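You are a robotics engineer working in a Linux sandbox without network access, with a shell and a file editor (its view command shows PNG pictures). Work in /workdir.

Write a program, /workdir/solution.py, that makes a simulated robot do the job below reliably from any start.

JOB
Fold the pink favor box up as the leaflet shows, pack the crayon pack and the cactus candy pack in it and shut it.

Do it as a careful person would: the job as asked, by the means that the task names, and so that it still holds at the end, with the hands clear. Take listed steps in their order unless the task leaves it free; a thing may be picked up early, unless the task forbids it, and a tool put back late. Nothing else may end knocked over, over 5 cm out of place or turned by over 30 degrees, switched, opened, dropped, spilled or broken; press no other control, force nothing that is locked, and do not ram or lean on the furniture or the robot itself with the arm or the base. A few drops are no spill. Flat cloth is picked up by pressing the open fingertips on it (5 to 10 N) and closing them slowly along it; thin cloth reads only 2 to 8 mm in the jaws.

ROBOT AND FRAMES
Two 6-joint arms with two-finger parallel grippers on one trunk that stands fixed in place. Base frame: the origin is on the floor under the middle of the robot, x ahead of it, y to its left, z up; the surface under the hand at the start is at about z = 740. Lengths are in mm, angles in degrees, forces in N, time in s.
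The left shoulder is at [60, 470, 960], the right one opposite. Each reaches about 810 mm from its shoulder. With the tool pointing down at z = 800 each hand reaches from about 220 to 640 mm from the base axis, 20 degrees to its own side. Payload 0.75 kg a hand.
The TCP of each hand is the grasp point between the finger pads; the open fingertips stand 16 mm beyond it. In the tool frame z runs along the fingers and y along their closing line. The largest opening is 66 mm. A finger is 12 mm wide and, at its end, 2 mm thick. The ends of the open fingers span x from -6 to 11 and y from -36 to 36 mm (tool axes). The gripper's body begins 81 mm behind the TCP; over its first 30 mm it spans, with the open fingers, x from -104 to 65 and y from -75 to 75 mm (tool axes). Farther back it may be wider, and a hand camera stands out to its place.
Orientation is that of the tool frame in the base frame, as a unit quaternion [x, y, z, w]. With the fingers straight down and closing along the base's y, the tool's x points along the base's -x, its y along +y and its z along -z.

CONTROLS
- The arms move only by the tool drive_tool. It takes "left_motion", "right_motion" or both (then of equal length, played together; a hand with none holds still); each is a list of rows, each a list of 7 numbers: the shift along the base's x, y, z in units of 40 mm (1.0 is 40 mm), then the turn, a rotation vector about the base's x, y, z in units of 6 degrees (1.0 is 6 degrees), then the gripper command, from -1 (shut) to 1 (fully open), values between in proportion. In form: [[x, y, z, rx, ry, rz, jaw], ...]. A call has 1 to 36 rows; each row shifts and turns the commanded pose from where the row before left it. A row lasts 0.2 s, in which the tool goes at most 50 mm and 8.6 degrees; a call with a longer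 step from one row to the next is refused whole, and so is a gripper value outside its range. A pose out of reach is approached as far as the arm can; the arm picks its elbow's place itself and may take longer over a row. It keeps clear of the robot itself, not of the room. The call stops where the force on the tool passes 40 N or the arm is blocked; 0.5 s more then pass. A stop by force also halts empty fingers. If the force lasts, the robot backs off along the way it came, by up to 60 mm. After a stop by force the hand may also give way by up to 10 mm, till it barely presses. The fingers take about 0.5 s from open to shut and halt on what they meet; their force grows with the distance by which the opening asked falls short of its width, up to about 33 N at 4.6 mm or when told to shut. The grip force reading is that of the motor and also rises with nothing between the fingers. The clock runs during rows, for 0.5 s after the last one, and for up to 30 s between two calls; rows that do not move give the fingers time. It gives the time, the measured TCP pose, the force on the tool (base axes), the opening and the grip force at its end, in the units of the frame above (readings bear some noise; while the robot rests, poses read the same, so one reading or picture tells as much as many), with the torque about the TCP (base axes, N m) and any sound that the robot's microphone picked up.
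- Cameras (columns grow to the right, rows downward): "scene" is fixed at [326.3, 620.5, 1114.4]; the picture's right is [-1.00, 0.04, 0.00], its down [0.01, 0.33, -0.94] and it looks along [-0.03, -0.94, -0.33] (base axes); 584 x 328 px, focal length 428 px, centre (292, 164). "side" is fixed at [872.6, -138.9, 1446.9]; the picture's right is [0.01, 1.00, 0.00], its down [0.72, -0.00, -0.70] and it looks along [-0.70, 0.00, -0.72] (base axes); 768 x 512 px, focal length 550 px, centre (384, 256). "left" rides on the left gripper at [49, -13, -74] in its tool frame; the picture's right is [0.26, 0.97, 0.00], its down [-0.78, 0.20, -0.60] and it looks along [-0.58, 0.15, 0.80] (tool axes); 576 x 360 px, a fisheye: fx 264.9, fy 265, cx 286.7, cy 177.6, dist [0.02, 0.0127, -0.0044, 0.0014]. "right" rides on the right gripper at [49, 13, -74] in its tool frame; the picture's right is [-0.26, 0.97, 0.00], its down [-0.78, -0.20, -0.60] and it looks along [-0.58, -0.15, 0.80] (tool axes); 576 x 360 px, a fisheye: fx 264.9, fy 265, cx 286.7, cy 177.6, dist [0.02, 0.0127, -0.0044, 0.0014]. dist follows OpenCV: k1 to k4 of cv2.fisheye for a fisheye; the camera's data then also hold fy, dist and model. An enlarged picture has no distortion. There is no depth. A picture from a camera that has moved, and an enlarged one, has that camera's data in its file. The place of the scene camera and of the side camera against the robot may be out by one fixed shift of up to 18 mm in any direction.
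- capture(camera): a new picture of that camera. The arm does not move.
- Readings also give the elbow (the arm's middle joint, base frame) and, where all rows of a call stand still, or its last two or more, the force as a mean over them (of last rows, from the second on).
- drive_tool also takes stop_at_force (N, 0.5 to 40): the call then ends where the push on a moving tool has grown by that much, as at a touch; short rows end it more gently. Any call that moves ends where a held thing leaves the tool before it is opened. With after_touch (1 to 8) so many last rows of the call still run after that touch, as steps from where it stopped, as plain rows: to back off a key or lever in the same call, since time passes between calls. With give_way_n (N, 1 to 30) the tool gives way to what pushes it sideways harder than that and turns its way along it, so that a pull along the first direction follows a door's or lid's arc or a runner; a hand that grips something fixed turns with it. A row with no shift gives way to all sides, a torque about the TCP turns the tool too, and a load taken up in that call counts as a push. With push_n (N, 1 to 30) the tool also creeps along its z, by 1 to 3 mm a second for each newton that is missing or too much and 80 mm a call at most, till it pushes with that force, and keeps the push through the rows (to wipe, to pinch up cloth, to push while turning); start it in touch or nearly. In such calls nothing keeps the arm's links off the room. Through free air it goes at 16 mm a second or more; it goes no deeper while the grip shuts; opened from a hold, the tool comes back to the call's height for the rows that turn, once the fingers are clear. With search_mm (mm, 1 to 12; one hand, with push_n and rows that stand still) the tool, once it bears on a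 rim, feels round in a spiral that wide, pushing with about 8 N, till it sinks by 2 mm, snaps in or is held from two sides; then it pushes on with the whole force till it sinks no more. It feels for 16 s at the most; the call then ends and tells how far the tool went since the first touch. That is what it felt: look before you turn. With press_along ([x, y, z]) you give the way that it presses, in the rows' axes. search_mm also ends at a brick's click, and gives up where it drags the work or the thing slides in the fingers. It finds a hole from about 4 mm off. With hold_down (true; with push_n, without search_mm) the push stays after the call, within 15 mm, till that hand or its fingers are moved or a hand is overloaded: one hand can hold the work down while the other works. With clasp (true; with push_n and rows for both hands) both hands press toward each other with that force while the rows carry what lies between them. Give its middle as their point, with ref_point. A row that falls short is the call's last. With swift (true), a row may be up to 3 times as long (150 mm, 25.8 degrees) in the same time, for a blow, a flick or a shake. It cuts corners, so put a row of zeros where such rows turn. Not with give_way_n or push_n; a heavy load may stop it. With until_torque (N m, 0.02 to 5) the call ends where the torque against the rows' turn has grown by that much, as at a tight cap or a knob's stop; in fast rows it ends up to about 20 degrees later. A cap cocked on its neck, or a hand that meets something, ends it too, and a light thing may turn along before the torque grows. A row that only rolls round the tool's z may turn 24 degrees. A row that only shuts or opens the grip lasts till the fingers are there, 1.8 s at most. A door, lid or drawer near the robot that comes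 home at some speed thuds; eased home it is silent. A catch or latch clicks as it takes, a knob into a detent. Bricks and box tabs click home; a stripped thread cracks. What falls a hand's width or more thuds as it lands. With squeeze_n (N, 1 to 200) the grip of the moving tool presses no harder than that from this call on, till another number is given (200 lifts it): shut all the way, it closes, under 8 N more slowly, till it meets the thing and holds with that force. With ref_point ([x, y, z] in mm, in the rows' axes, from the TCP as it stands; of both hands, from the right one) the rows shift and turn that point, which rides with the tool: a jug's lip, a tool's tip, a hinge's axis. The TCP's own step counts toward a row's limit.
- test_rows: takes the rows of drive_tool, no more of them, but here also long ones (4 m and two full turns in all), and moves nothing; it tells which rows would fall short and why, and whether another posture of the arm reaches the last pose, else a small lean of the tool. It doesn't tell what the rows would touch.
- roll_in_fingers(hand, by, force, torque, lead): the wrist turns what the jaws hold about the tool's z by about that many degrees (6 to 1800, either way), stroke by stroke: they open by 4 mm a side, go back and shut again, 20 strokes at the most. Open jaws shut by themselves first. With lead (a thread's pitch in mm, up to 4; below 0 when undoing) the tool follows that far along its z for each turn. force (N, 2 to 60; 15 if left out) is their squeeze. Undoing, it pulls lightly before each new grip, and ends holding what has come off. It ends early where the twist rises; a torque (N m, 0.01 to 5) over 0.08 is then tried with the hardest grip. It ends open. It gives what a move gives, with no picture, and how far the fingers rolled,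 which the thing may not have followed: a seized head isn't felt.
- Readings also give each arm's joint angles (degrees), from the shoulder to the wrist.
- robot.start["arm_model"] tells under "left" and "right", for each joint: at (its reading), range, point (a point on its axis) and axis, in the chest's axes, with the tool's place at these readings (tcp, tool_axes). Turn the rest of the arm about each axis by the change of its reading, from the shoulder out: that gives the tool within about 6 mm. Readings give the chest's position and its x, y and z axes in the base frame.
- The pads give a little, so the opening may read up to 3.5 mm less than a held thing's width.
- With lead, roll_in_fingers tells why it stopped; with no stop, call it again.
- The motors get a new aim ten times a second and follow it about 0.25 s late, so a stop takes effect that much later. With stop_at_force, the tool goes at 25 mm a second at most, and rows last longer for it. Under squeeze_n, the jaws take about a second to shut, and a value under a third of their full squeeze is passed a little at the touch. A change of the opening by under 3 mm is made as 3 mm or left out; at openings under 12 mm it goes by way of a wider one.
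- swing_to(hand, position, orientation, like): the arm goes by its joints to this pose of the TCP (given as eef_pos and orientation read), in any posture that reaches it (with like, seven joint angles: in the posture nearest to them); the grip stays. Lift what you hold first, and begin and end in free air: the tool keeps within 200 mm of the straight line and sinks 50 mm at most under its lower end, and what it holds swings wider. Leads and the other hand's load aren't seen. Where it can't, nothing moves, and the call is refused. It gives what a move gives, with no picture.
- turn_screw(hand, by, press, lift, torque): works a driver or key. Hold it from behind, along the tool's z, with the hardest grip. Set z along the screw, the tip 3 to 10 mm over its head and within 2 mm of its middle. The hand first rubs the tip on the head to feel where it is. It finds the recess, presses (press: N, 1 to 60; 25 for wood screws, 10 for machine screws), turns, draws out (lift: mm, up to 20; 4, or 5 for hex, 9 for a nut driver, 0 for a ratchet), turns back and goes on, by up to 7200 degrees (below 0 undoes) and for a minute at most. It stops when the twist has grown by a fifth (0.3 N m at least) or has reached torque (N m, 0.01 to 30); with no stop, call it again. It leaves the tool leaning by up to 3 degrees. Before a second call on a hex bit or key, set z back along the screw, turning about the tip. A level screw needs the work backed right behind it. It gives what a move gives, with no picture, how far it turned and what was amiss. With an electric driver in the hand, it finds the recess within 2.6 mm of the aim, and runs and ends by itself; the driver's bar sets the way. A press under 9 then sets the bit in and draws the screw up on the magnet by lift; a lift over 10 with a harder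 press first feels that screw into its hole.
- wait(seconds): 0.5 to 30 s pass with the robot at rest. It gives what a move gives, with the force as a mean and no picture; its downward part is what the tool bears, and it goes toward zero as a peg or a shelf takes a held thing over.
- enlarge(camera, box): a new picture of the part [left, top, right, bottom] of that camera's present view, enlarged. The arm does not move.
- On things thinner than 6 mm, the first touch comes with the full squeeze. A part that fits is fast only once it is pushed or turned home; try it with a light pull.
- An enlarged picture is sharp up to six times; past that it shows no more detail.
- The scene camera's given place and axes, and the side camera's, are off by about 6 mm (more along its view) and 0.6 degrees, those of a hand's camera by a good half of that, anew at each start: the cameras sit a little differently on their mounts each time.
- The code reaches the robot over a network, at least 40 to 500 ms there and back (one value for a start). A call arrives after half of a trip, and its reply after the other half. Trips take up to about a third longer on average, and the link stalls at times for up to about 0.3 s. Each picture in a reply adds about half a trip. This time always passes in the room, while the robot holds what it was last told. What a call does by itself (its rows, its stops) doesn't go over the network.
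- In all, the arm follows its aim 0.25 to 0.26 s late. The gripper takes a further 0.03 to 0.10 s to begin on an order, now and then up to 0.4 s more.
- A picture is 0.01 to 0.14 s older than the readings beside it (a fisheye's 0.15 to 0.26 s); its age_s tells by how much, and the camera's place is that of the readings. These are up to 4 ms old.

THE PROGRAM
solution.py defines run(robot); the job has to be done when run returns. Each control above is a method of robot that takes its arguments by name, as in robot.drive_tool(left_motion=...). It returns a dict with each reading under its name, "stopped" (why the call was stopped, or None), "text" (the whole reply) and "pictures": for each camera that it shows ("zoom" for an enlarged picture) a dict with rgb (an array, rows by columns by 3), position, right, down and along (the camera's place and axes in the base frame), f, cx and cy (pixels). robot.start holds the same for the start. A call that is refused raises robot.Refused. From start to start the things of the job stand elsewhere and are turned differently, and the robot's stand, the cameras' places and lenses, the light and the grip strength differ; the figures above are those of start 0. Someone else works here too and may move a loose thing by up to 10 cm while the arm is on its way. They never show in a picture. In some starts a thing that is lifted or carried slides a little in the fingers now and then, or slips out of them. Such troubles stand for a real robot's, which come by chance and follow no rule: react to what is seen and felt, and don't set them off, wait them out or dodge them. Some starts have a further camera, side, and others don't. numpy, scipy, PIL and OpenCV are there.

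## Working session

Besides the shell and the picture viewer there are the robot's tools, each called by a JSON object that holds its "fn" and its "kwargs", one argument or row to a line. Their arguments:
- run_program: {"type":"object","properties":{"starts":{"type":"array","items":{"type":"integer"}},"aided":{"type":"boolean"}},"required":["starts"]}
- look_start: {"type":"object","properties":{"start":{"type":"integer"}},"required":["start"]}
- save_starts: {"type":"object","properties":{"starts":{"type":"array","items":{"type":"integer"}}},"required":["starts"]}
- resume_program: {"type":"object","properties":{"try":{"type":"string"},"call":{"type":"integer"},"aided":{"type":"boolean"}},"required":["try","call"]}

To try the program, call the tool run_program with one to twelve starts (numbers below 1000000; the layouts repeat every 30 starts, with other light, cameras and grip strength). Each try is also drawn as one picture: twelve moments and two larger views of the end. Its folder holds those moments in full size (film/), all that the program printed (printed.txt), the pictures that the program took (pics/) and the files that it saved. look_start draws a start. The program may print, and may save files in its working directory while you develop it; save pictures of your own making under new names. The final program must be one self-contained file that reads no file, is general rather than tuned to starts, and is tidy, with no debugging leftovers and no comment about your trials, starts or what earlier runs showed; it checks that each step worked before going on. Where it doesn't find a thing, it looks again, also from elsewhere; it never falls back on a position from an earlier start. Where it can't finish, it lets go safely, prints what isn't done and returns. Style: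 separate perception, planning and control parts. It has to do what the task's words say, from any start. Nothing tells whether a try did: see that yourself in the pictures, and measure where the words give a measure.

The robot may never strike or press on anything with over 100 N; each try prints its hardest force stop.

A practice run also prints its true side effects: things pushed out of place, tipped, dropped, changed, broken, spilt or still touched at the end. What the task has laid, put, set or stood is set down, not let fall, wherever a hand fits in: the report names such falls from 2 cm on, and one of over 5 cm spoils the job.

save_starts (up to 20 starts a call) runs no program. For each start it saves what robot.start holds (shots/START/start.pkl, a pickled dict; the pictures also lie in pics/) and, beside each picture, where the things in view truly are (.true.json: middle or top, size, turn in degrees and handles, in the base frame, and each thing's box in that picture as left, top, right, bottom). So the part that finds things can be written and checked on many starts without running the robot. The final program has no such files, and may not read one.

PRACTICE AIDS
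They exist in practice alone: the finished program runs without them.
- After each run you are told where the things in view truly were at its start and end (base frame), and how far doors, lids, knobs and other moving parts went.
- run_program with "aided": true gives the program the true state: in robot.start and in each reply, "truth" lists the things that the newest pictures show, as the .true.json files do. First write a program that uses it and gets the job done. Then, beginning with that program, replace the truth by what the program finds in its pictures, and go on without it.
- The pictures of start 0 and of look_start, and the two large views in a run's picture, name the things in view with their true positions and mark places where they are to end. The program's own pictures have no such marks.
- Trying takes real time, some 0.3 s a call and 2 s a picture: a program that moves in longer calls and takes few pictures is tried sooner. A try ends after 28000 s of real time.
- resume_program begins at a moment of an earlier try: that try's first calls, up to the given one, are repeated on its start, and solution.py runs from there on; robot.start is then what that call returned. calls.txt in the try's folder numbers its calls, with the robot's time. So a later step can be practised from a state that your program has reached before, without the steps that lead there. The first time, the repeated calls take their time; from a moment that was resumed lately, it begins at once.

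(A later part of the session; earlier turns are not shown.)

```bash
cd /workdir; cat src/c_control.py
```

```text
# =============================================================================
# Control
# =============================================================================

class Setback(Exception):
    """A step did not go as planned."""


class Key:
    """A waypoint for the middle of the fingertips. What is left out stays as it is.

    `force` is a push to be kept up, `rows` a fixed duration; with `swing` the
    wrist turns by its joints and not by the shortest way.
    """

    def __init__(self, position=None, axes=None, opening=None, speed=150, force=None, rows=None, swing=False):
        self.position, self.axes, self.opening, self.force = position, axes, opening, force
        self.speed, self.rows, self.swing = speed, rows, swing


RELAX = Key(force=np.zeros(3))


def pause(seconds):
    return Key(rows=seconds / 0.2)


class Arm:
    """Turns true fingertip poses into rows, making up for the joints' errors, friction and softness."""

    STIFFNESS = np.array([120, 330, 300, 30, 55, 20.0])  # N m per radian
    WORTH_TRIMMING = np.array([0.07, 0.07, 0.1, 0.4, 0.25, 0.6])

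    def __init__(self, hand, reply, tracker):
        self.hand, self.tracker = hand, tracker
        self.opening = OPEN
        self.heading = np.zeros(6)
        # How far the command leads the reading: friction and sag of each joint, and an offset of the pose.
        self.lag = np.r_[0.15, 0.9, 0.5, 0.15, 0.2, 0.15, 0, -0.07, 0, 0, 0, 0, np.zeros(6)]
        self.lag_covariance = np.diag(np.r_[0.1, 0.25, 0.2, 0.1, 0.1, 0.1, 0, 0.04, 0.06, 0.3, 0.3, 0, [0] * 6] ** 2)
        self.read(reply)
        self.restart()

    def read(self, reply):
        tool = Rotation.from_quat(reply[self.hand + "_orientation"]).as_matrix()
        self.joints = arm_joints(self.hand, reply[self.hand + "_eef_pos"] + TIP * tool[:, 2], tool,
                                 np.delete(reply[self.hand + "_joint angles"], 2))
        self.width = reply[self.hand + "_grip_width"]

    def restart(self):
        """Take the measured pose as the commanded one, as the robot does after a stop."""
        self.command = self._tcp(self.joints)
        self.target = self.joints + self._error(self.joints)
        self.force, self.residue = np.zeros(3), np.zeros(6)
        self.lag[12:], self.lag_covariance[12:], self.lag_covariance[:, 12:] = 0, 0, 0
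        self.lag_covariance[12:, 12:] = np.diag([12, 12, 25, 0.4, 0.4, 0.4])

    def _tcp(self, joints):
        tip, tool = arm_chain(self.hand, joints)[:2]
        return tip - TIP * tool[:, 2], tool

    def _error(self, joints):
        return self.tracker.joint_error(self.hand, joints, self.heading)

    def aim(self):
        return arm_chain(self.hand, self.target)[:2]

    def pose(self):
        return arm_chain(self.hand, self.joints + self._error(self.joints))[:2]

    def _swing(self, start, tool, end, end_tool):
        """Tool axes along a straight way on which the wrist's joints turn evenly."""
        first, last = arm_joints(self.hand, start, tool), arm_joints(self.hand, end, end_tool)
        count = int(np.abs(last - first).max() / 15) + 1
        for share in np.arange(1, count + 1) / count:
            joints = first + (last - first) * share
            for _ in range(4):
                tip, _, axes, places = arm_chain(self.hand, joints)
                slope = np.cross(axes[:3], tip - places[:3])
                miss = start + (end - start) * share - tip
                joints[:3] += np.degrees(np.linalg.solve(slope @ slope.T + 400 * np.eye(3), slope @ miss))
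            yield share, arm_chain(self.hand, joints)[1]

    def path(self, keys):
        """One pose for each row of a smooth way through the keys."""
        position, tool = self.aim()
        times, values, tools = [0.0], [np.r_[position, self.opening, self.force]], [tool]
        for key in keys:
            start, end = values[-1], values[-1].copy()
            for part, value in ((slice(0, 3), key.position), (3, key.opening), (slice(4, 7), key.force)):
                if value is not None:
                    end[part] = value
            end_tool = tools[-1] if key.axes is None else key.axes
            for share, tool in list(self._swing(start[:3], tools[-1], end[:3], end_tool)) if key.swing else [(1, end_tool)]:
                step = start + (end - start) * share - values[-1]
                times.append(times[-1] + (key.rows or max(
                    0.02, np.linalg.norm(step[:3]) / (0.2 * key.speed), abs(step[3]) / 20,
                    np.linalg.norm(step[4:]) / 14, np.linalg.norm(rotation_vector(tool @ tools[-1].T)) / 7)))
                values.append(values[-1] + step)
                tools.append(tool)
        pace = np.ones(int(np.ceil(times[-1] + 2.6)))
        pace[0], pace[-3:] = 0.5, (0.55, 0.27, 0.08)
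        poses = []
        for time in np.cumsum(pace) / pace.sum() * times[-1]:
            i = min(np.searchsorted(times, time), len(times) - 1) - 1
            share = (time - times[i]) / (times[i + 1] - times[i])
            poses.append((values[i] + (values[i + 1] - values[i]) * share,
                          rotation(rotation_vector(tools[i + 1] @ tools[i].T) * share) @ tools[i]))
        return poses

    def row(self, values, tool):
        """The row that leads to the next pose of a path."""
        joints = arm_joints(self.hand, values[:3], tool, self.target)
        step = joints - self.target
        self.heading = np.clip(self.heading + step / 0.15, -1, 1)
        self.residue *= np.exp(-np.abs(step).max() / 12)
        self.target, self.opening, self.force = joints, values[3], values[4:]
        tip, _, axes, places = arm_chain(self.hand, joints)
        flex = np.degrees(np.cross(axes, tip - places) @ self.force / 1000 / self.STIFFNESS)
        lead = self.lag[:6] * self.heading + self.lag[6:12] * gravity_torque(self.hand, joints) + self.residue
        position, tool = self._tcp(joints - self._error(joints) + lead + flex)
        shift = np.round((position + self.lag[12:15] - self.command[0]) / 40, 2)
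        turn = np.round(rotation_vector(rotation(self.lag[15:]) @ tool @ self.command[1].T) / 6, 2)
        self.command = self.command[0] + 40 * shift, rotation(6 * turn) @ self.command[1]
        return np.r_[shift, turn, np.clip(2 * self.opening / OPEN - 1, -1, 1)]

    def learn(self):
        """Update the lag from where the arm has come to rest in free air."""
        position, tool = self._tcp(self.joints)
        axes, places = arm_chain(self.hand, self.joints)[2:]
        slope = np.r_[np.radians(np.cross(axes, position - places)).T, axes.T]
        lead = np.r_[self.command[0] - position, rotation_vector(self.command[1] @ tool.T)]
        design = np.c_[slope * self.heading, slope * gravity_torque(self.hand, self.joints), np.eye(6)]
        noise = slope @ np.diag(np.square([0.15, 0.4, 0.3, 0.6, 0.6, 0.6])) @ slope.T + 0.05 * np.eye(6)
        cross = self.lag_covariance @ design.T
        gain = cross @ np.linalg.inv(design @ cross + noise)
        self.lag += gain @ (lead - design @ self.lag)
        self.lag_covariance -= gain @ cross.T
        self.residue = np.linalg.solve(slope.T @ slope + 0.01 * np.eye(6), slope.T @ (lead - design @ self.lag))

    def trim(self):
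        """Turn round the joints that have gone too far."""
        miss = self.target - self.joints - self._error(self.joints)
        back = (np.abs(miss) > self.WORTH_TRIMMING) & (np.sign(miss) != self.heading)
        self.heading[back], self.residue[back] = np.sign(miss[back]), 0


class Driver:
    """Moves both arms and takes pictures."""

    def __init__(self, robot, tracker):
        self.robot = robot
        self.arms = {hand: Arm(hand, robot.start, tracker) for hand in SIDE}
        self.scene = Picture("scene", robot.start["pictures"]["scene"])
        self.heard = ""

    def _rows(self, keys):
        paths = {hand: self.arms[hand].path(way) for hand, way in keys.items()}
        rows = {hand: [] for hand in paths}
        for i in range(max(map(len, paths.values()))):
            step = {hand: self.arms[hand].row(*path[min(i, len(path) - 1)]) for hand, path in paths.items()}
            parts = 1 + int(max(max(np.linalg.norm(r[:3]) / 1.2, np.linalg.norm(r[3:6]) / 1.39) for r in step.values()))
            for hand, row in step.items():
                for part in np.diff(np.round(np.linspace(np.zeros(6), row[:6], parts + 1), 2), axis=0):
                    rows[hand].append(np.round(np.r_[part, row[6]], 2).tolist())
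        return rows

    def _play(self, keys, options):
        """Send the rows for these keys; returns why they were cut short, if they were."""
        rows = self._rows(keys)
        for i in range(0, max(map(len, rows.values())), 36):
            reply = self.robot.drive_tool(**{hand + "_motion": rows[hand][i:i + 36] for hand in rows}, **options)
            self.heard += str(reply.get("heard") or "")
            for arm in self.arms.values():
                arm.read(reply)
            short = [hand for hand in SIDE if any(hand in name and "out of reach" in name for name in reply)]
            if reply["stopped"] or short:
                for hand in SIDE if reply["stopped"] else short:
                    self.arms[hand].restart()
                return reply["stopped"] or "a pose was out of reach"
        return None

    def move(self, keys, free=False, exact=False, **options):
        """Move hands through their keys. With `free` they end in free air; `exact` then trims the miss."""
        stopped = self._play(keys, options)
        if stopped:
            raise Setback(stopped)
        if free or exact:
            for hand in keys:
                self.arms[hand].learn()
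        off = [hand for hand in keys if exact and np.linalg.norm(self.miss(hand)) > 2]
        if off:
            for hand in off:
                self.arms[hand].trim()
            self.move({hand: [Key()] for hand in off})

    def miss(self, hand):
        return self.arms[hand].pose()[0] - self.arms[hand].aim()[0]

    def press(self, hands, force, height=1.5):
        """Lower the fingertips onto a level surface and keep pressing on it."""
        keys = {}
        for hand in hands:
            position, tool = self.arms[hand].aim()
            position[2] = TABLE + height + abs(tool[2, 1]) * self.arms[hand].opening / 2 + 5 * abs(tool[2, 0])
            keys[hand] = [Key(position, speed=50), Key(force=-force * UP)]
        self.move(keys)
        keys = {hand: [Key(self.arms[hand].aim()[0] + self.miss(hand)[2] * UP, speed=50)]
                for hand in hands if abs(self.miss(hand)[2]) > 3}
        if keys:
            self.move(keys)

    def picture(self, hand, data=None):
        arm = self.arms[hand]
        return Picture(hand, data or self.robot.capture(camera=hand)["pictures"][hand],
                       (arm.joints.copy(), arm.heading.copy()))

    def scene_picture(self, point, radius):
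        """The scene camera's view of what lies within `radius` of a point."""
        ray = (point - self.scene.position) @ self.scene.axes
        middle, half = self.scene.pixels(ray[None])[0], radius * self.scene.focal * (1, 0.7) / ray[2]
        size = np.array(self.scene.table.shape[::-1])
        box = np.r_[np.clip(middle - half, 0, size - 40), np.clip(middle + half, 40, size)]
        return Picture("scene", self.robot.enlarge(camera="scene", box=box.astype(int).tolist())["pictures"]["zoom"])
```

```bash
cd /workdir; cat exp/com.py; cat exp/box.py | head -80
```

```text
Z=np.array([0,0,1.])
cs=lambda a:np.cos(np.radians(a)); sn=lambda a:np.sin(np.radians(a))
NAMES={'fw':'front','bw':'back','l':'lid','tf':'tuck'}
def rebox(b,cam=None,**ang):
    if cam: b.cap(cam)
    T=b.state(b.tr if cam else None)
    if '' in T: b.bc=np.array(T['']['centre'][:2]+[740.]);b.bR=Rz(T['']['yaw']+90)
    else: log('no box in truth')
    for n,t in T.items():
        k=''.join(w[0] for w in n.split())
        if 'now' in t: b.__dict__.setdefault('ang',{})[NAMES.get(k,k)]=t['now']
def B(b,h,p=None,a=None,w=None,v=None,fin=0,n=None):
    """Key in the box frame, mirrored for the hand: p=(u, outward, z); fin: offset of the tool's middle from p along the jaw line."""
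    s=SIDE[h]; st=b.__dict__.setdefault('mem',{}).setdefault(h,{})
    if a is not None: st['a']=a
    R=b.bR@att(s,*st['a'])
    return K(None if p is None else b.P(p[0],s*p[1],p[2])+R[:,1]*s*fin,R,w,v,n)
def mv(b,tag,fine=0,L=None,R=None,both=None,st=False,ang={},**kw):
    ks={h:[B(b,h,*k) if isinstance(k,tuple) else dict(B(b,h,*k),j=1) if isinstance(k,list) else k for k in x] for h,x in (('left',L or both),('right',R or both)) if x}
    r=b.go(tag,fine,kw,ang,**ks)
    if st: b.state()
    return r
OTHER={'left':'right','right':'left'}
def one(b,h,tag,keys,fine=0,**kw): return mv(b,tag,fine,**{h[0].upper():keys},**kw)
def press(b,hs,force,tag='',z=741.5):
    ks={}
    for h in hs:
        a=b.arm[h];p,R=a.aim();p[2]=z+abs(R[2,1])*a.w/2+abs(R[2,0])*5;ks[h]=[K(p,v=50),K(f=-force*Z)]
    b.go(tag,**ks);ks={}
    for h in hs:
        a=b.arm[h];p=a.aim()[0];e=a.now()[0][2]-p[2]
        if abs(e)>3: ks[h]=[K(p+e*Z,v=50)]
    if ks: b.go(tag,**ks)
def pry(b,h,edge,inward,r,a,fin,hold,ha,ths=(25,55),over=22):
    g=OTHER[h];e=np.array(edge)-6*np.array(inward);V=b.bR@[inward[0],SIDE[h]*inward[1],0];A,G=b.arm[h],b.arm[g]
    b.go('over',1,**{h:[dict(B(b,h,(*e,50),a,66,None,fin),j=1),B(b,h,(*e,10),fin=fin)],g:[dict(B(b,g,(*hold,50),ha,66),j=1),B(b,g,(*hold,12))]})
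    press(b,[h],10,'touch'); press(b,[g],20,'hold')
    p=A.aim()[0];p[2]=A.now()[0][2]
    b.go('in',**{g:[K(G.aim()[0]-V*over,v=30)],h:[K(n=3),K(p+6*V,n=1,f=np.zeros(3))]}); b.state(); a0=0
    for th in ths:
        b.go('lift',**{h:[K(p+6*V+r*(V*(1-cs(t))+Z*sn(t)),v=25) for t in np.arange(a0,th+1,5)]}); b.state(); a0=th
    b.go('',**{h:[K(A.aim()[0]-35*V+5*Z,v=60),K(A.aim()[0]-45*V+30*Z)],g:[K(n=1),OFF,K(G.now()[0]+30*Z)]}); rebox(b)
def straddle(b,h,th,r,out,du,dz=.52,v=50,w=66,u0=56.5,roll=None):
    s=SIDE[h];d=np.array([du,s*np.sqrt(1-du*du-dz*dz),dz]);roll=roll or min(th,105);n=np.array([-sn(roll),0,cs(roll)]);j=n-d*(n@d);j/=np.linalg.norm(j);y=-s*j
    return K(b.P(u0+r*cs(th),s*out,1.4+r*sn(th))+b.bR@(j*w/2-1.4*n),b.bR@np.c_[np.cross(y,-d),y,-d],w,v)

def up(b,h,d=30): return K(b.arm[h].aim()[0]+d*Z)
OFF=K(f=np.zeros(3))
def barc(th,r,v): return (56.5+r*cs(th)+4*sn(th),v,1.4+r*sn(th)-4*cs(th))

def drag(b,c,yaw,at,n=3):
    at=dict(zip(SIDE,at));A=lambda h:att(SIDE[h],6,np.clip((290-b.P(*at[h],0)[0])/4,0,20),0)
    b.go('',-1,**{h:[dict(K(b.P(*at[h],65),A(h),0),j=1),K(b.P(*at[h],15))] for h in SIDE})
    press(b,SIDE,13,'dp'); z={h:b.arm[h].aim()[0][2]-740 for h in SIDE};c0=b.bc;y0=rotv(b.bR)[2];ks={h:[] for h in SIDE}
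    for f in np.arange(1,7)/6:
        b.bc=c0+(np.array([*c,740.])-c0)*f;b.bR=Rz(y0+(yaw-y0)*f)
        for h in SIDE: ks[h].append(K(b.P(*at[h],z[h]),A(h),n=max(abs(yaw-y0)/30,np.linalg.norm(c0[:2]-c)/60,.5)))
    b.go('drag',-1,**{h:ks[h]+[OFF,K(b.P(*at[h],40),n=2)] for h in SIDE}); rebox(b)
    if abs(rotv(b.bR)[2]-yaw)>8 and n: drag(b,c,yaw,at.values(),n-1)
def farc(th,r,v): return (-56.5-r*cs(th)-4*sn(th),v,1.4+r*sn(th)-4*cs(th))
def FK(b,h,p,a,w,toward,v=50,n=None):
    """Key that puts one finger's inner tip at p (mirrored); toward: direction of the other finger."""
    s=SIDE[h];R=b.bR@att(s,*a);t=b.bR@[toward[0],s*toward[1],toward[2]]
    b.__dict__.setdefault('mem',{}).setdefault(h,{})['a']=a
    return K(b.P(p[0],s*p[1],p[2])+R[:,1]*np.sign(R[:,1]@t)*w/2,R,w,v,n)
def on(name,a,c,gap=0,**ang):
    p,M=frames(ang)[name]; return p+M@[a,c,-1.4-gap]
def hold(b,h,u,v,a=(35,0,90),w=44,f=22,z=75,via=[]):
    one(b,h,'hold',via+[((u,v+z*.3,z),a,w),((u,v,10),)],-1); press(b,[h],f,'hold')
def front_ear(b,h,fw):
    a=(8,0,-90,-12);W=lambda r,v,n:tuple(on('front',r,-v,-1.4-n,front=fw));e=h[0]+'fe'
    one(b,h,'fe0',[[W(80,128,-20),a,0]],-1)
    one(b,h,'fe1',[(W(18,120,-20),a,0,80),(W(22,116,12),a,56,50)],st=1,ang={e:50})
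    one(b,h,'fe2',[(W(22,85,10),a,52,60),(W(22,54,6),a,42,60)],st=1,ang={e:140})
    one(b,h,'fe3',[(W(22,54,8),a,6,50),K(n=1)],st=1,ang={e:165})
    one(b,h,'fe4',[(W(22,56,22),a,40,50),(W(35,106,22),a,45,70),(W(90,125,20),a,45)],ang={e:90}); rebox(b)
def back_ear(b,h,bw):
    a=(50,0,0,-20);e=h[0]+'be';T=(0,-1,0);P=lambda t,r=36,g=0,v=50:FK(b,h,on('lbe',r,-28,g,back=bw,lbe=t),a,66,T,v)
    b.go('be0',1,**{h:[dict(P(0,75,-55,150),j=1),P(0,66,7,80)]})
    b.go('be1',ang={e:60},**{h:[P(0,38,7),P(30),P(60)]}); b.state()
    b.go('be3',ang={e:165},**{h:[P(90),P(120),P(150),P(175),P(175,36,-5)]}); b.state()
    b.go('be4',ang={e:90},**{h:[P(150,v=80),P(120,v=80),P(80,v=80),P(70,80,v=120)]}); rebox(b)
def creases(b):
    S=lambda *a,**k:straddle(b,'right',*a,**k)
    mv(b,'ready',2,L=[[(-40,20,60),(10,0,135),66],((-69,-30,40),(0,0,180)),((-69,-30,12),)],R=[[(172,140,40),(56,0,0),66,None,-33],((172,132,5),None,None,60,-33)]);press(b,['left'],22,'hold');rebox(b)
    mv(b,'under',R=[((172,90,5),None,None,40,-33),((170,62,10),None,None,40,-33)],st=1)
    b.go('crease',right=[S(t,222,60,du,u0=-56.5,v=90) for t,du in ((10,.1),(25,.2),(40,.3),(55,.35))]); b.state()
    b.go('lower',right=[S(t,222,60,du,u0=-56.5,v=110) for t,du in ((40,.3),(25,.2),(10,.15))])
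    mv(b,'rehold',-1,L=[OFF,up(b,'left',45),((-32,10,55),(20,0,110),40),((-32,10,15),(25,0,90))]); rebox(b,front=22); press(b,['left'],20,'hold')
    b.go('arc',right=[S(*k,v=70) for k in ((45,95,58,.35),(70,75,55,.4),(85,55,50,.4),(103,47,50,.4))],ang=dict(back=95)); b.state()
    b.go('rel',right=[S(70,55,62,.35,.4,v=80),S(38,65,64,.35,.42,v=80)],ang=dict(back=40))
    mv(b,'out',L=[OFF,up(b,'left',50),((-20,120,60),)],R=[S(38,70,160,.35,.42,v=100),((0,170,80),(25,0,40))]); rebox(b)
def front_hook(b):
    U=(1,0,0);a=(0,-10,-90);v0=26
    b.go('over',-1,left=[dict(FK(b,'left',(-100,60,60),a,66,U,150),j=1),FK(b,'left',(-117,v0,40),a,66,U,150)],right=[B(b,'right',(28,70,60),(37,0,90),36),B(b,'right',(28,44,12))])
    press(b,['right'],20,'hold'); rebox(b)
    b.go('down',1,left=[FK(b,'left',(-115,v0,6),a,66,U,100)])
    edge=lambda t:on('front',54.2,-v0,front=t)+[3.9+10,0,-12]
    b.go('lift',left=[FK(b,'left',edge(t),a,66,U,30) for t in (19,25,30,40,50)],ang=dict(front=50)); rebox(b)
    b.go('hook',left=[FK(b,'left',on('front',r,-v0,front=t),(min(25,(t-50)*.6),-10,-90),w,U) for t,r,w in ((73,43,60),(88,43,50),(105,44,40),(125,45,35),(145,45,30),(170,45,30))],ang=dict(front=146)); b.state()
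    b.go('back',left=[FK(b,'left',on('front',44,-v0,front=t),(25,-10,-90),45,U,v) for t,v in ((150,70),(120,70),(95,40),(70,30))]+[FK(b,'left',(-75,v0+30,80),(25,-10,-90),45,U,100)],ang=dict(front=82)); rebox(b)
def grip_back(b):
    S=lambda *a,**k:straddle(b,'right',*a,**k)
    b.go('in',-1,right=[dict(S(60,90,170,.4,.5,v=150),j=1),S(24,68,160,.4,.45,v=120),S(24,68,70,.4,.45,v=80)]); rebox(b)
    b.go('raise',right=[S(60,52,70,.45,.42),S(98,36,70,.45,.42)],ang=dict(back=88)); b.state()
    k=S(95,36,58,0,.42,w=6,roll=100);k['w']=0
    b.go('grip',right=[S(98,36,66,.3,.42,w=40),S(98,36,58,0,.42,w=30),k,K(n=2)],ang=dict(back=88,rbe=170)); b.state()
def roll_in(b,h):
    T=(0,1,0);c=h[0];G=lambda t,x,y:{c+'ow':t,c+'wt':x,c+'iw':y}
    Q=lambda v,z,lean,w=66,sp=40:FK(b,h,(0,v,z),(lean,0,180,-10),w,T,sp)
    P=lambda t,x,lean,a,g=0,sp=40:Q(*on('liw',a,0,g,low=t,lwt=x)[1:],lean,66,sp)
    b.go('r0',1,**{h:[dict(P(42,2,8,45,40,150),j=1),P(42,2,8,40,20,80)]})
    b.go('r1',ang=G(90,95,10),**{h:[P(60,5,14,30,12),P(80,8,17,15,4),P(90,35,17,14),P(90,70,12,15,0,30),Q(65,50,3,66,30)]}); b.state()
    b.go('r2',ang=G(90,95,55),**{h:[Q(62,36,-2,33),Q(62,9,-3,33)]}); b.state()
    b.go('p3',ang=G(90,90,90),**{h:[Q(85,10,-3,0),K(n=2)]}); b.state()
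    if b.last.get('stopped'): b.go('p3',**{h:[Q(85,10,-3,0),K(n=2)]}); b.state()
    b.go('slide',kw=dict(squeeze_n=6),**{h:[K(n=2),Q(85,4,-3,0),K(f=-14*Z,n=3)]}); b.state()
    b.go('open',kw=dict(squeeze_n=200),**{h:[OFF,Q(65,8,-3,40),Q(65,75,-3,40,100)]}); b.state()
def seat(b,h):
    one(b,h,'top',[((-10,82,75),(0,0,90,-8),0),((-10,82,66),)],1)
    press(b,[h],22,'press',z=798); b.state()
    one(b,h,'off',[OFF,((-10,82,80),)],st=1)
def scoop(b,h,lift,lower):
    a=(50,0,0);T=(0,-1,0);c=h[0]+'ow';P=lambda t,r=95,v=60,u=-5:FK(b,h,(u,88.3+r*cs(t),max(6,1.4+r*sn(t))),a,66,T,v)
    b.go('s0',1,**{h:[dict(P(25,160,150),j=1),P(0,150,80)],OTHER[h]:lift}); b.state()
    b.go('s1',**{h:[P(0,92,60)]}); b.state()
    b.go('s1',**{OTHER[h]:lower}); b.state()
    ks=[P(t) for t in (15,30,50,70,85,98)]
    b.go('s3',ang={c:90},**{h:ks}); b.state()
    b.go('s4',ang={c:44},**{h:[P(80,v=90),P(55,v=90),P(45,150,120)]}); rebox(b)
WA=(70,0,90)
def wing(b,h,z=116,zp=116,WA=WA):
    e=h[0]+'lw';P=lambda u,v,w,sp=60,z=z:FK(b,h,(u,v,z),WA,w,(1,0,0),sp)
    b.go('w0',-1,**{h:[dict(P(82,150,1,120),j=1),P(80,112,1,100)]})
    b.go('w2',ang={e:140},**{h:[P(40,110,25),P(14,98,50),P(10,80,56),P(22,60,46),P(34,50,32,z=zp)]}); b.state()
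    b.go('w3',ang={e:170},**{h:[P(54,50,0,z=zp),K(n=2)]}); b.state()
def PK(b,h,name,a,lid,tuck=0,w=0,v=52,inc=15,n=None,sp=70,off=0,v0=52):
    s=SIDE[h];p,M=frames(dict(back=90,lid=lid,tuck=tuck))[name]; z=-s*M[:,1]*cs(inc)+M[:,0]*sn(inc); x=(M[:,0]*cs(inc)+s*M[:,1]*sn(inc))
    return K(b.P(*(p+M@[a,s*v0,off]-z*(v-v0))),b.bR@np.c_[x,np.cross(z,x),z],w,sp,n)

def pack(b,h,name,width):
    s=SIDE[h];t=[x for x in b.tr if x['name']==name][0];c=np.array(t['centre']);yaw=s*((s*t['yaw']+5)%180-5);log(name,c,yaw)
    A=att(s,0,0,180,-12);R=Rz(yaw)@A;c[2]=747
    b.go('pk',1,**{h:[dict(K(c+90*Z,R,66),j=1),K(c+25*Z)]})
    b.go('pk',kw=dict(squeeze_n=8),**{h:[K(c),K(w=0),K(n=4)]});log('w',b.arm[h].width)
    P=lambda z,**k:K(b.P(3,s*29,z),b.bR@A,**k)
    b.go('carry',1,**{h:[K(c+90*Z),K(b.P(-5,s*170,90),b.bR@A),P(85),P(72)]})
    b.go('set',**{h:[P(10,v=80)]})
    b.go('open',kw=dict(squeeze_n=200),**{h:[K(w=width+8),K(n=2),P(90),K(b.P(-5,s*170,110))]}); b.state()
    log([(x['name'],x['centre'],x['yaw'],x['tilt']) for x in b.last['truth'] if 'pack' in x['name']])
def _sym(h): return [(a,b) for a,b in h]+[(a,-b) for a,b in h[::-1]]
# panel: parent, hinge origin in the parent (along, across), heading of the panel in the parent, outline (along, across)
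PANELS={'floor':(None,(0,0),0,_sym([(-56.5,88.3),(56.5,88.3)])),
 'front':('floor',(-56.5,0),180,_sym([(0,85),(54.2,85),(54.2,10.5),(49,9.1),(45.2,5.3),(43.8,.1)])),
 'back':('floor',(56.5,0),0,_sym([(0,85),(55.1,85)])),
 'lid':('back',(55.1,0),0,_sym([(0,77.3),(109.4,77.3)])),
 'tuck':('lid',(109.4,0),0,_sym([(0,72.2),(26,72.2),(33.2,71),(40.8,65.8),(45.4,58.7),(46.9,51)]))}
for _n,_s in (('l',1),('r',-1)):
    _ear=[(0,2.5),(48.2,2.5),(52,6.5),(52,36.1),(27,50.3),(0,51.9)]
    PANELS[_n+'fe']=('front',(0,-85*_s),-90*_s,[(a,_s*b) for a,b in _ear])
    PANELS[_n+'be']=('back',(0,85*_s),90*_s,[(a,-_s*b) for a,b in _ear])
    PANELS[_n+'ow']=('floor',(0,88.3*_s),90*_s,_sym([(0,57.6),(55,57.6)]))
    PANELS[_n+'wt']=(_n+'ow',(55,0),0,_sym([(0,53.6),(6.8,53.3)]))
    PANELS[_n+'iw']=(_n+'wt',(6.8,0),0,_sym([(0,53.3),(52.4,50.7),(52.4,41),(55.4,38.5),(55.4,20.8),(52.4,17.8)]))
    PANELS[_n+'lw']=('lid',(0,76.6*_s),90*_s,[(a,-_s*b) for a,b in [(0,1.4),(8.1,3),(15.2,6.6),(23.6,13.7),(30.8,21.9),(38.2,33.2),(46,46.7),(46,85.1),(0,102)]])
def frames(ang,c=np.zeros(3),R=np.eye(3)):
    F={'floor':(c+R[:,2]*1.4,R)}
    for n,(par,o,hd,_) in PANELS.items():
        if par: p,M=F[par]; F[n]=(p+M[:,:2]@o,M@Rz(hd)@Ry(-ang.get(n,0)))
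    return F
def att(s,out=0,back=0,turn=0,pitch=0):
    """Hand attitude: body leaning out to its side and back to the lid; turn 0 = jaws across, fisheye in front; 90 = fisheye outside."""
    return Ry(pitch)@Rot.from_rotvec([-s*out,back,0],degrees=True).as_matrix()@Rz(-s*turn)@np.diag([-1.,1,-1])
```

```bash
cd /workdir; for e in 22 23 32 33 37 38 39; do echo "#### e$e"; cat exp/e$e.py; done
```

```text
#### e22
def run(robot):
    b=Bot(robot); b.load(BLOB); rebox(b); H=(20,0,-90)
    drag(b,(316,-15),0,((0,115),(0,-115)))
    pry(b,'right',(178,122.6),(0,-1),46,(10,0,0),-33,(178,60),(35,0,90)); rebox(b,rlw=16); b.save('wing')
    if b.ang['rlw']<8: return
    creases(b)
    drag(b,(378,0),0,((0,115),(0,-115))); rebox(b,front=16); b.save('far')
    front_hook(b); b.save('front')
    mv(b,'swap',L=[((-60,128,90),)],R=[OFF,((25,75,70),),((0,150,90),(25,0,90)),[(20,60,100),H,44]])
    hold(b,'right',20,15,H,z=90); rebox(b)
    front_ear(b,'left',76); back_ear(b,'left',b.ang['back'])
    mv(b,'swap',R=[OFF,((20,45,90),),((0,150,100),)],L=[[(20,70,100),H,44]])
    hold(b,'left',20,15,H,z=90); rebox(b)
    front_ear(b,'right',74)
    mv(b,'swap',L=[OFF,((20,20,25),)]); hold(b,'left',-25,10,H,24,z=25); rebox(b)
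    back_ear(b,'right',b.ang['back']); b.save('ears')
    grip_back(b)
    mv(b,'free',-1,L=[OFF,((-25,40,90),),((-25,170,100),)]); rebox(b)
    b.save('held'); g=b.arm['right'].aim()[0]
    a=(50,0,0);T=(0,-1,0);P=lambda t,r=95,v=60,u=30:FK(b,'left',(u,88.3+r*cs(t),max(5,1.4+r*sn(t))),a,66,T,v)
    b.go('s0',1,left=[dict(P(25,140,150),j=1),P(0,130,80)],right=[K(g+22*Z,v=40)]); rebox(b)
    b.zoom('side',b.P(0,100,20),150)
    b.go('s1',left=[P(0,92,40)]); b.state()
    b.go('s1',right=[K(g,v=40),K(f=-15*Z)]); b.state()
    b.go('s1',left=[P(15),P(30,u=20)],ang=dict(low=25)); rebox(b)
    a=(45,0,0,-20)
    b.go('s2',left=[P(50,u=15),P(70,u=15)],ang=dict(low=62)); b.state()
    a=(45,0,0,-45)
    b.go('s3',left=[P(90,u=15),P(100,u=15)],ang=dict(low=95)); b.state()
    b.go('s4',left=[P(80,v=90,u=15),P(55,v=90,u=15),P(45,150,120,u=15)],ang=dict(low=48)); rebox(b)
    b.save('side')
    roll_in(b,'left')
#### e23
def run(robot):
    b=Bot(robot); b.load(BLOB); rebox(b); H=(20,0,-90)
    creases(b)
    drag(b,(378,0),0,((0,115),(0,-115))); rebox(b,front=16); b.save('far')
    front_hook(b); b.save('front')
    mv(b,'swap',L=[((-60,128,90),)],R=[OFF,((25,75,70),),((0,150,90),(25,0,90)),[(20,60,100),H,44]])
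    hold(b,'right',20,15,H,z=90); rebox(b)
    front_ear(b,'left',76); back_ear(b,'left',b.ang['back'])
    mv(b,'swap',R=[OFF,((20,45,90),),((0,150,100),)],L=[[(20,70,100),H,44]])
    hold(b,'left',20,15,H,z=90); rebox(b)
    front_ear(b,'right',74)
    mv(b,'swap',L=[OFF,((20,20,25),)]); hold(b,'left',-25,10,H,24,z=25); rebox(b)
    back_ear(b,'right',b.ang['back']); b.save('ears')
    grip_back(b)
    mv(b,'free',-1,L=[OFF,((-25,40,90),),((-25,170,100),)]); rebox(b)
    b.save('held'); g=b.arm['right'].aim()[0]
    a=(50,0,0);T=(0,-1,0);P=lambda t,r=95,v=60,u=30:FK(b,'left',(u,88.3+r*cs(t),max(5,1.4+r*sn(t))),a,66,T,v)
    b.go('s0',1,left=[dict(P(25,140,150),j=1),P(0,130,80)],right=[K(g+22*Z,v=40)]); rebox(b)
    b.zoom('side',b.P(0,100,20),150)
    b.go('s1',left=[P(0,92,40)]); b.state()
    b.go('s1',right=[K(g,v=40),K(f=-15*Z)]); b.state()
    b.go('s1',left=[P(15),P(30,u=20)],ang=dict(low=25)); rebox(b)
    a=(45,0,0,-20)
    b.go('s2',left=[P(50,u=15),P(70,u=15)],ang=dict(low=62)); b.state()
    a=(45,0,0,-45)
    b.go('s3',left=[P(90,u=15),P(100,u=15)],ang=dict(low=95)); b.state()
    b.go('s4',left=[P(80,v=90,u=15),P(55,v=90,u=15),P(45,150,120,u=15)],ang=dict(low=48)); rebox(b)
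    b.save('side')
    roll_in(b,'left')
#### e32
def run(robot):
    b=Bot(robot); b.load(BLOB); rebox(b,back=87,front=87,rlw=10,low=90,lwt=90,liw=90,lbe=90,rfe=90,lfe=90,rbe=100)
    a=b.arm['right'];a.cp=a.cp+b.bR@[8,9,27]
    mv(b,'over',1,L=[((-10,85,85),(0,0,180,-10),40)],R=[[(20,200,90),(40,0,0),66]])
    one(b,'left','grip',[((-10,85,40),None,40,60),K(w=0),K(n=2)],st=1)
    W=lambda l,z=0:B(b,'left',(-10,88+40*sn(l)-3*cs(l),40*cs(l)+3*sn(l)+z),(l,0,180,-10),0,40)
    scoop(b,'right',[W(13,3)],[B(b,'left',(-10,85,40),(-6,0,180,-10),0,40),K(f=-15*Z)]); b.save('side')
    one(b,'left','lean',[((-10,85,40),(7,0,180,-10))]); rebox(b)
    roll_in(b,'right')
    one(b,'left','rel',[OFF,K(w=40),((-10,85,90),),((-30,190,100),(10,0,130))]); rebox(b)
    seat(b,'right'); b.save('sides')
    b.zoom('scene',b.P(0,0,50),150); b.state(b.tr)
#### e33
def run(robot):
    b=Bot(robot); b.load(BLOB); rebox(b,back=87,front=87,rlw=10,low=90,lwt=90,liw=90,lbe=90,rfe=90,lfe=90,rbe=100,row=42)
    one(b,'left','lean',[((-10,85,40),(-1,0,180,-10))]); rebox(b)
    roll_in(b,'right')
    one(b,'left','rel',[OFF,K(w=40),((-10,85,90),),((-30,190,100),(10,0,130))]); rebox(b)
    seat(b,'right'); b.save('sides')
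    b.zoom('scene',b.P(0,0,50),150); b.state(b.tr)
#### e37
def run(robot):
    b=Bot(robot); b.load(BLOB); rebox(b,back=89,front=89,rlw=10,llw=0,low=90,lwt=90,liw=90,lbe=90,rfe=90,lfe=90,rbe=90,row=90,rwt=90,riw=90)
    a=b.arm['right']; a.P=a.P.copy(); a.P[12:15,12:15]+=np.eye(3)*100
    mv(b,'ready',1,R=[((-10,110,110),),((-10,190,110),)])
    b.tr=[dict(name='c',centre=[344,274,749.],yaw=87),dict(name='g',centre=[588,-273,750.],yaw=172)]
    pack(b,'left','c',46); pack(b,'right','g',50); rebox(b); b.save('packed')
    mv(b,'ready',1,L=[[(56,170,125),(70,0,-90),50]],R=[[(30,190,130),WA,0],((80,170,120),)])
    one(b,'left','grip',[((56,150,116),),((56.5,48,116),None,None,90),K(w=0),K(n=2)],st=1)
    wing(b,'right'); b.save('w1')
    one(b,'left','rel',[K(w=40),((56.5,150,116),)],st=1)
    wing(b,'left',122,128,(70,0,-90))
    if b.arm['left'].width<4 and hasattr(robot,'capture'): return
    mv(b,'rel',R=[((44,52,116),None,50,60),((40,100,128),None,66,80),((40,150,145),)],ang=dict(rlw=100)); rebox(b)
    T=lambda l,t,w=0,v=52,**k:PK(b,'right','tuck',19,l,t,w,v,**k)
    L=lambda l,w=0,v=50,**k:PK(b,'left','lid',71.5,l,0,w,v,-20,off=2.5,v0=50,**k)
    b.go('ready',1,right=[dict(T(0,0,24,130,sp=150),j=1)])
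    b.go('in',1,right=[T(0,0,24)]); b.state()
    b.go('grip',right=[K(w=0),K(n=2)]); b.state(); b.save('both')
    for ks in (((12,30),(25,60)),((40,90),(52,116)),((62,118),),((70,110),)):
        b.go('roll',ang=dict(lid=ks[-1][0],tuck=ks[-1][1]),right=[T(*k,n=6) for k in ks],left=[L(k[0],n=6) for k in ks]); b.state()
    b.zoom('side',b.P(0,0,70),130); b.state(b.tr)
    b.save('tucked'); rebox(b)
    b.go('rel',right=[K(w=14),K(n=1),T(70,110,14,110),B(b,'right',(-40,130,130),(50,0,90),0)]); b.state()
    b.zoom('scene',b.P(0,0,70),130); b.state(b.tr)
    mv(b,'onlid',-1,R=[((-30,35,125),(25,0,90)),((-30,15,88),None,None,60)],st=1)
    b.go('rel',left=[K(w=16),K(n=1),L(70,16,130)],ang=dict(llw=100)); b.state()
    b.zoom('side',b.P(0,0,70),130); b.state(b.tr)
    mv(b,'down',R=[((-30,15,60),None,None,40)],st=1,ang=dict(lid=90,tuck=90))
    b.go('press',right=[K(f=-15*Z)]); b.state()
    mv(b,'off',R=[OFF,((-30,25,120),),((-30,130,160),)],st=1)
    b.zoom('scene',b.P(0,0,50),130); b.state(b.tr); b.save('shut')
    b.zoom('side',b.P(0,0,50),130); b.state(b.tr)
#### e38
def run(robot):
    b=Bot(robot); b.load(BLOB); rebox(b,back=89,front=89,rlw=172,llw=0,low=90,lwt=90,liw=90,lbe=90,rfe=90,lfe=90,rbe=90,row=90,rwt=90,riw=90)
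    one(b,'left','rel',[K(w=40),((56.5,150,116),)],st=1)
    wing(b,'left',122,128,(70,0,-90))
    if b.arm['left'].width<4 and hasattr(robot,'capture'): return
    mv(b,'rel',R=[((44,52,116),None,50,60),((40,100,128),None,66,80),((40,150,145),)],ang=dict(rlw=100)); rebox(b)
    L=lambda l,w=0,v=50,**k:PK(b,'left','lid',71.5,l,0,w,v,-20,off=2.5,v0=50,**k)
    T=lambda l,t,a=32,g=0,pitch=-15,n=None,v=100:FK(b,'right',on('tuck',a,-15,g,back=90,lid=l,tuck=t),(12,0,-90,pitch),66,(1,0,0),v,n)
    b.go('tilt',1,ang=dict(lid=48),left=[L(l) for l in (12,24,36,48)],right=[B(b,'right',(0,160,190)),dict(T(48,0,32,40,-5,v=150),j=1)]); rebox(b); b.save('tilt')
    for ks in (((48,0),(48,25),(48,50)),((48,75),(48,100)),((48,125),)):
        b.go('sweep',ang=dict(tuck=ks[-1][1]),right=[T(*k,v=60) for k in ks]); b.state()
    b.zoom('scene',b.P(0,0,70),130); b.state(b.tr); b.save('swept')
    for l,t,a in ((60,122,30),(66,118,28),(70,114,26)):
        b.go('lower',ang=dict(lid=l,tuck=t),right=[T(l,t,a,n=3)],left=[L(l,n=3)]); b.state()
    b.zoom('scene',b.P(0,0,70),130); b.state(b.tr)
    b.save('tucked'); rebox(b)
    mv(b,'onlid',-1,R=[T(70,90,20,5),((-30,0,125),),((-30,0,115),(0,0,-90),0),((-30,0,86),None,None,60)],st=1)
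    b.go('rel',left=[K(w=16),K(n=1),L(70,16,130)],ang=dict(llw=100)); b.state()
    mv(b,'down',R=[((-30,0,60),None,None,40)],st=1,ang=dict(lid=90,tuck=90))
    b.go('press',right=[K(f=-15*Z)]); b.state()
    mv(b,'off',R=[OFF,((-30,25,120),),((-30,130,160),)],st=1)
    b.zoom('scene',b.P(0,0,50),130); b.state(b.tr); b.save('shut')
    b.zoom('side',b.P(0,0,50),130); b.state(b.tr)
#### e39
def run(robot):
    b=Bot(robot); b.load(BLOB); rebox(b,back=89,front=89,rlw=103,llw=172,lid=48,low=90,lwt=90,liw=90,lbe=90,rfe=90,lfe=90,rbe=90,row=90,rwt=90,riw=90)
    L=lambda l,w=0,v=50,**k:PK(b,'left','lid',71.5,l,0,w,v,-20,off=2.5,v0=50,**k)
    T=lambda u,z,n=None,v=60,pitch=-15:FK(b,'right',(u,-15,z),(12,0,-90,pitch),66,(1,0,0),v,n)
    d=b.arm['left'].aim()[0]-L(48)['p']
    L1=lambda *a,**k:(lambda x:dict(x,p=x['p']+d))(L(*a,**k))
    b.go('over',-1,right=[T(-48,180,v=100,pitch=-8),T(-53,158,pitch=-10)]); b.state()
    for ks in (((-62,125),),((-60,95),),((-50,75),),((-20,80),)):
        b.go('sweep',right=[T(*k) for k in ks],ang=dict(tuck=60)); b.state()
    b.zoom('scene',b.P(0,0,70),130); b.state(b.tr); b.save('swept')
    for l,u,z in ((58,-30,70),(68,-40,60)):
        b.go('lower',ang=dict(lid=l,tuck=115),right=[T(u,z,n=3)],left=[L1(l,n=3)]); b.state()
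    b.zoom('scene',b.P(0,0,70),130); b.state(b.tr)
    b.save('tucked')
    mv(b,'onlid',-1,R=[T(-66,72),T(-70,110),((-30,0,125),),((-30,0,115),(0,0,-90),0),((-30,0,86),None,None,60)],st=1)
    b.go('rel',left=[K(w=16),K(n=1),L1(68,16,130)],ang=dict(llw=100)); rebox(b)
    mv(b,'down',R=[((-30,0,60),None,None,40)],st=1,ang=dict(lid=90,tuck=90))
    b.go('press',right=[K(f=-15*Z)]); b.state()
    mv(b,'off',R=[OFF,((-30,25,120),),((-30,130,160),)],st=1)
    b.zoom('scene',b.P(0,0,50),130); b.state(b.tr); b.save('shut')
    b.zoom('side',b.P(0,0,50),130); b.state(b.tr)
```

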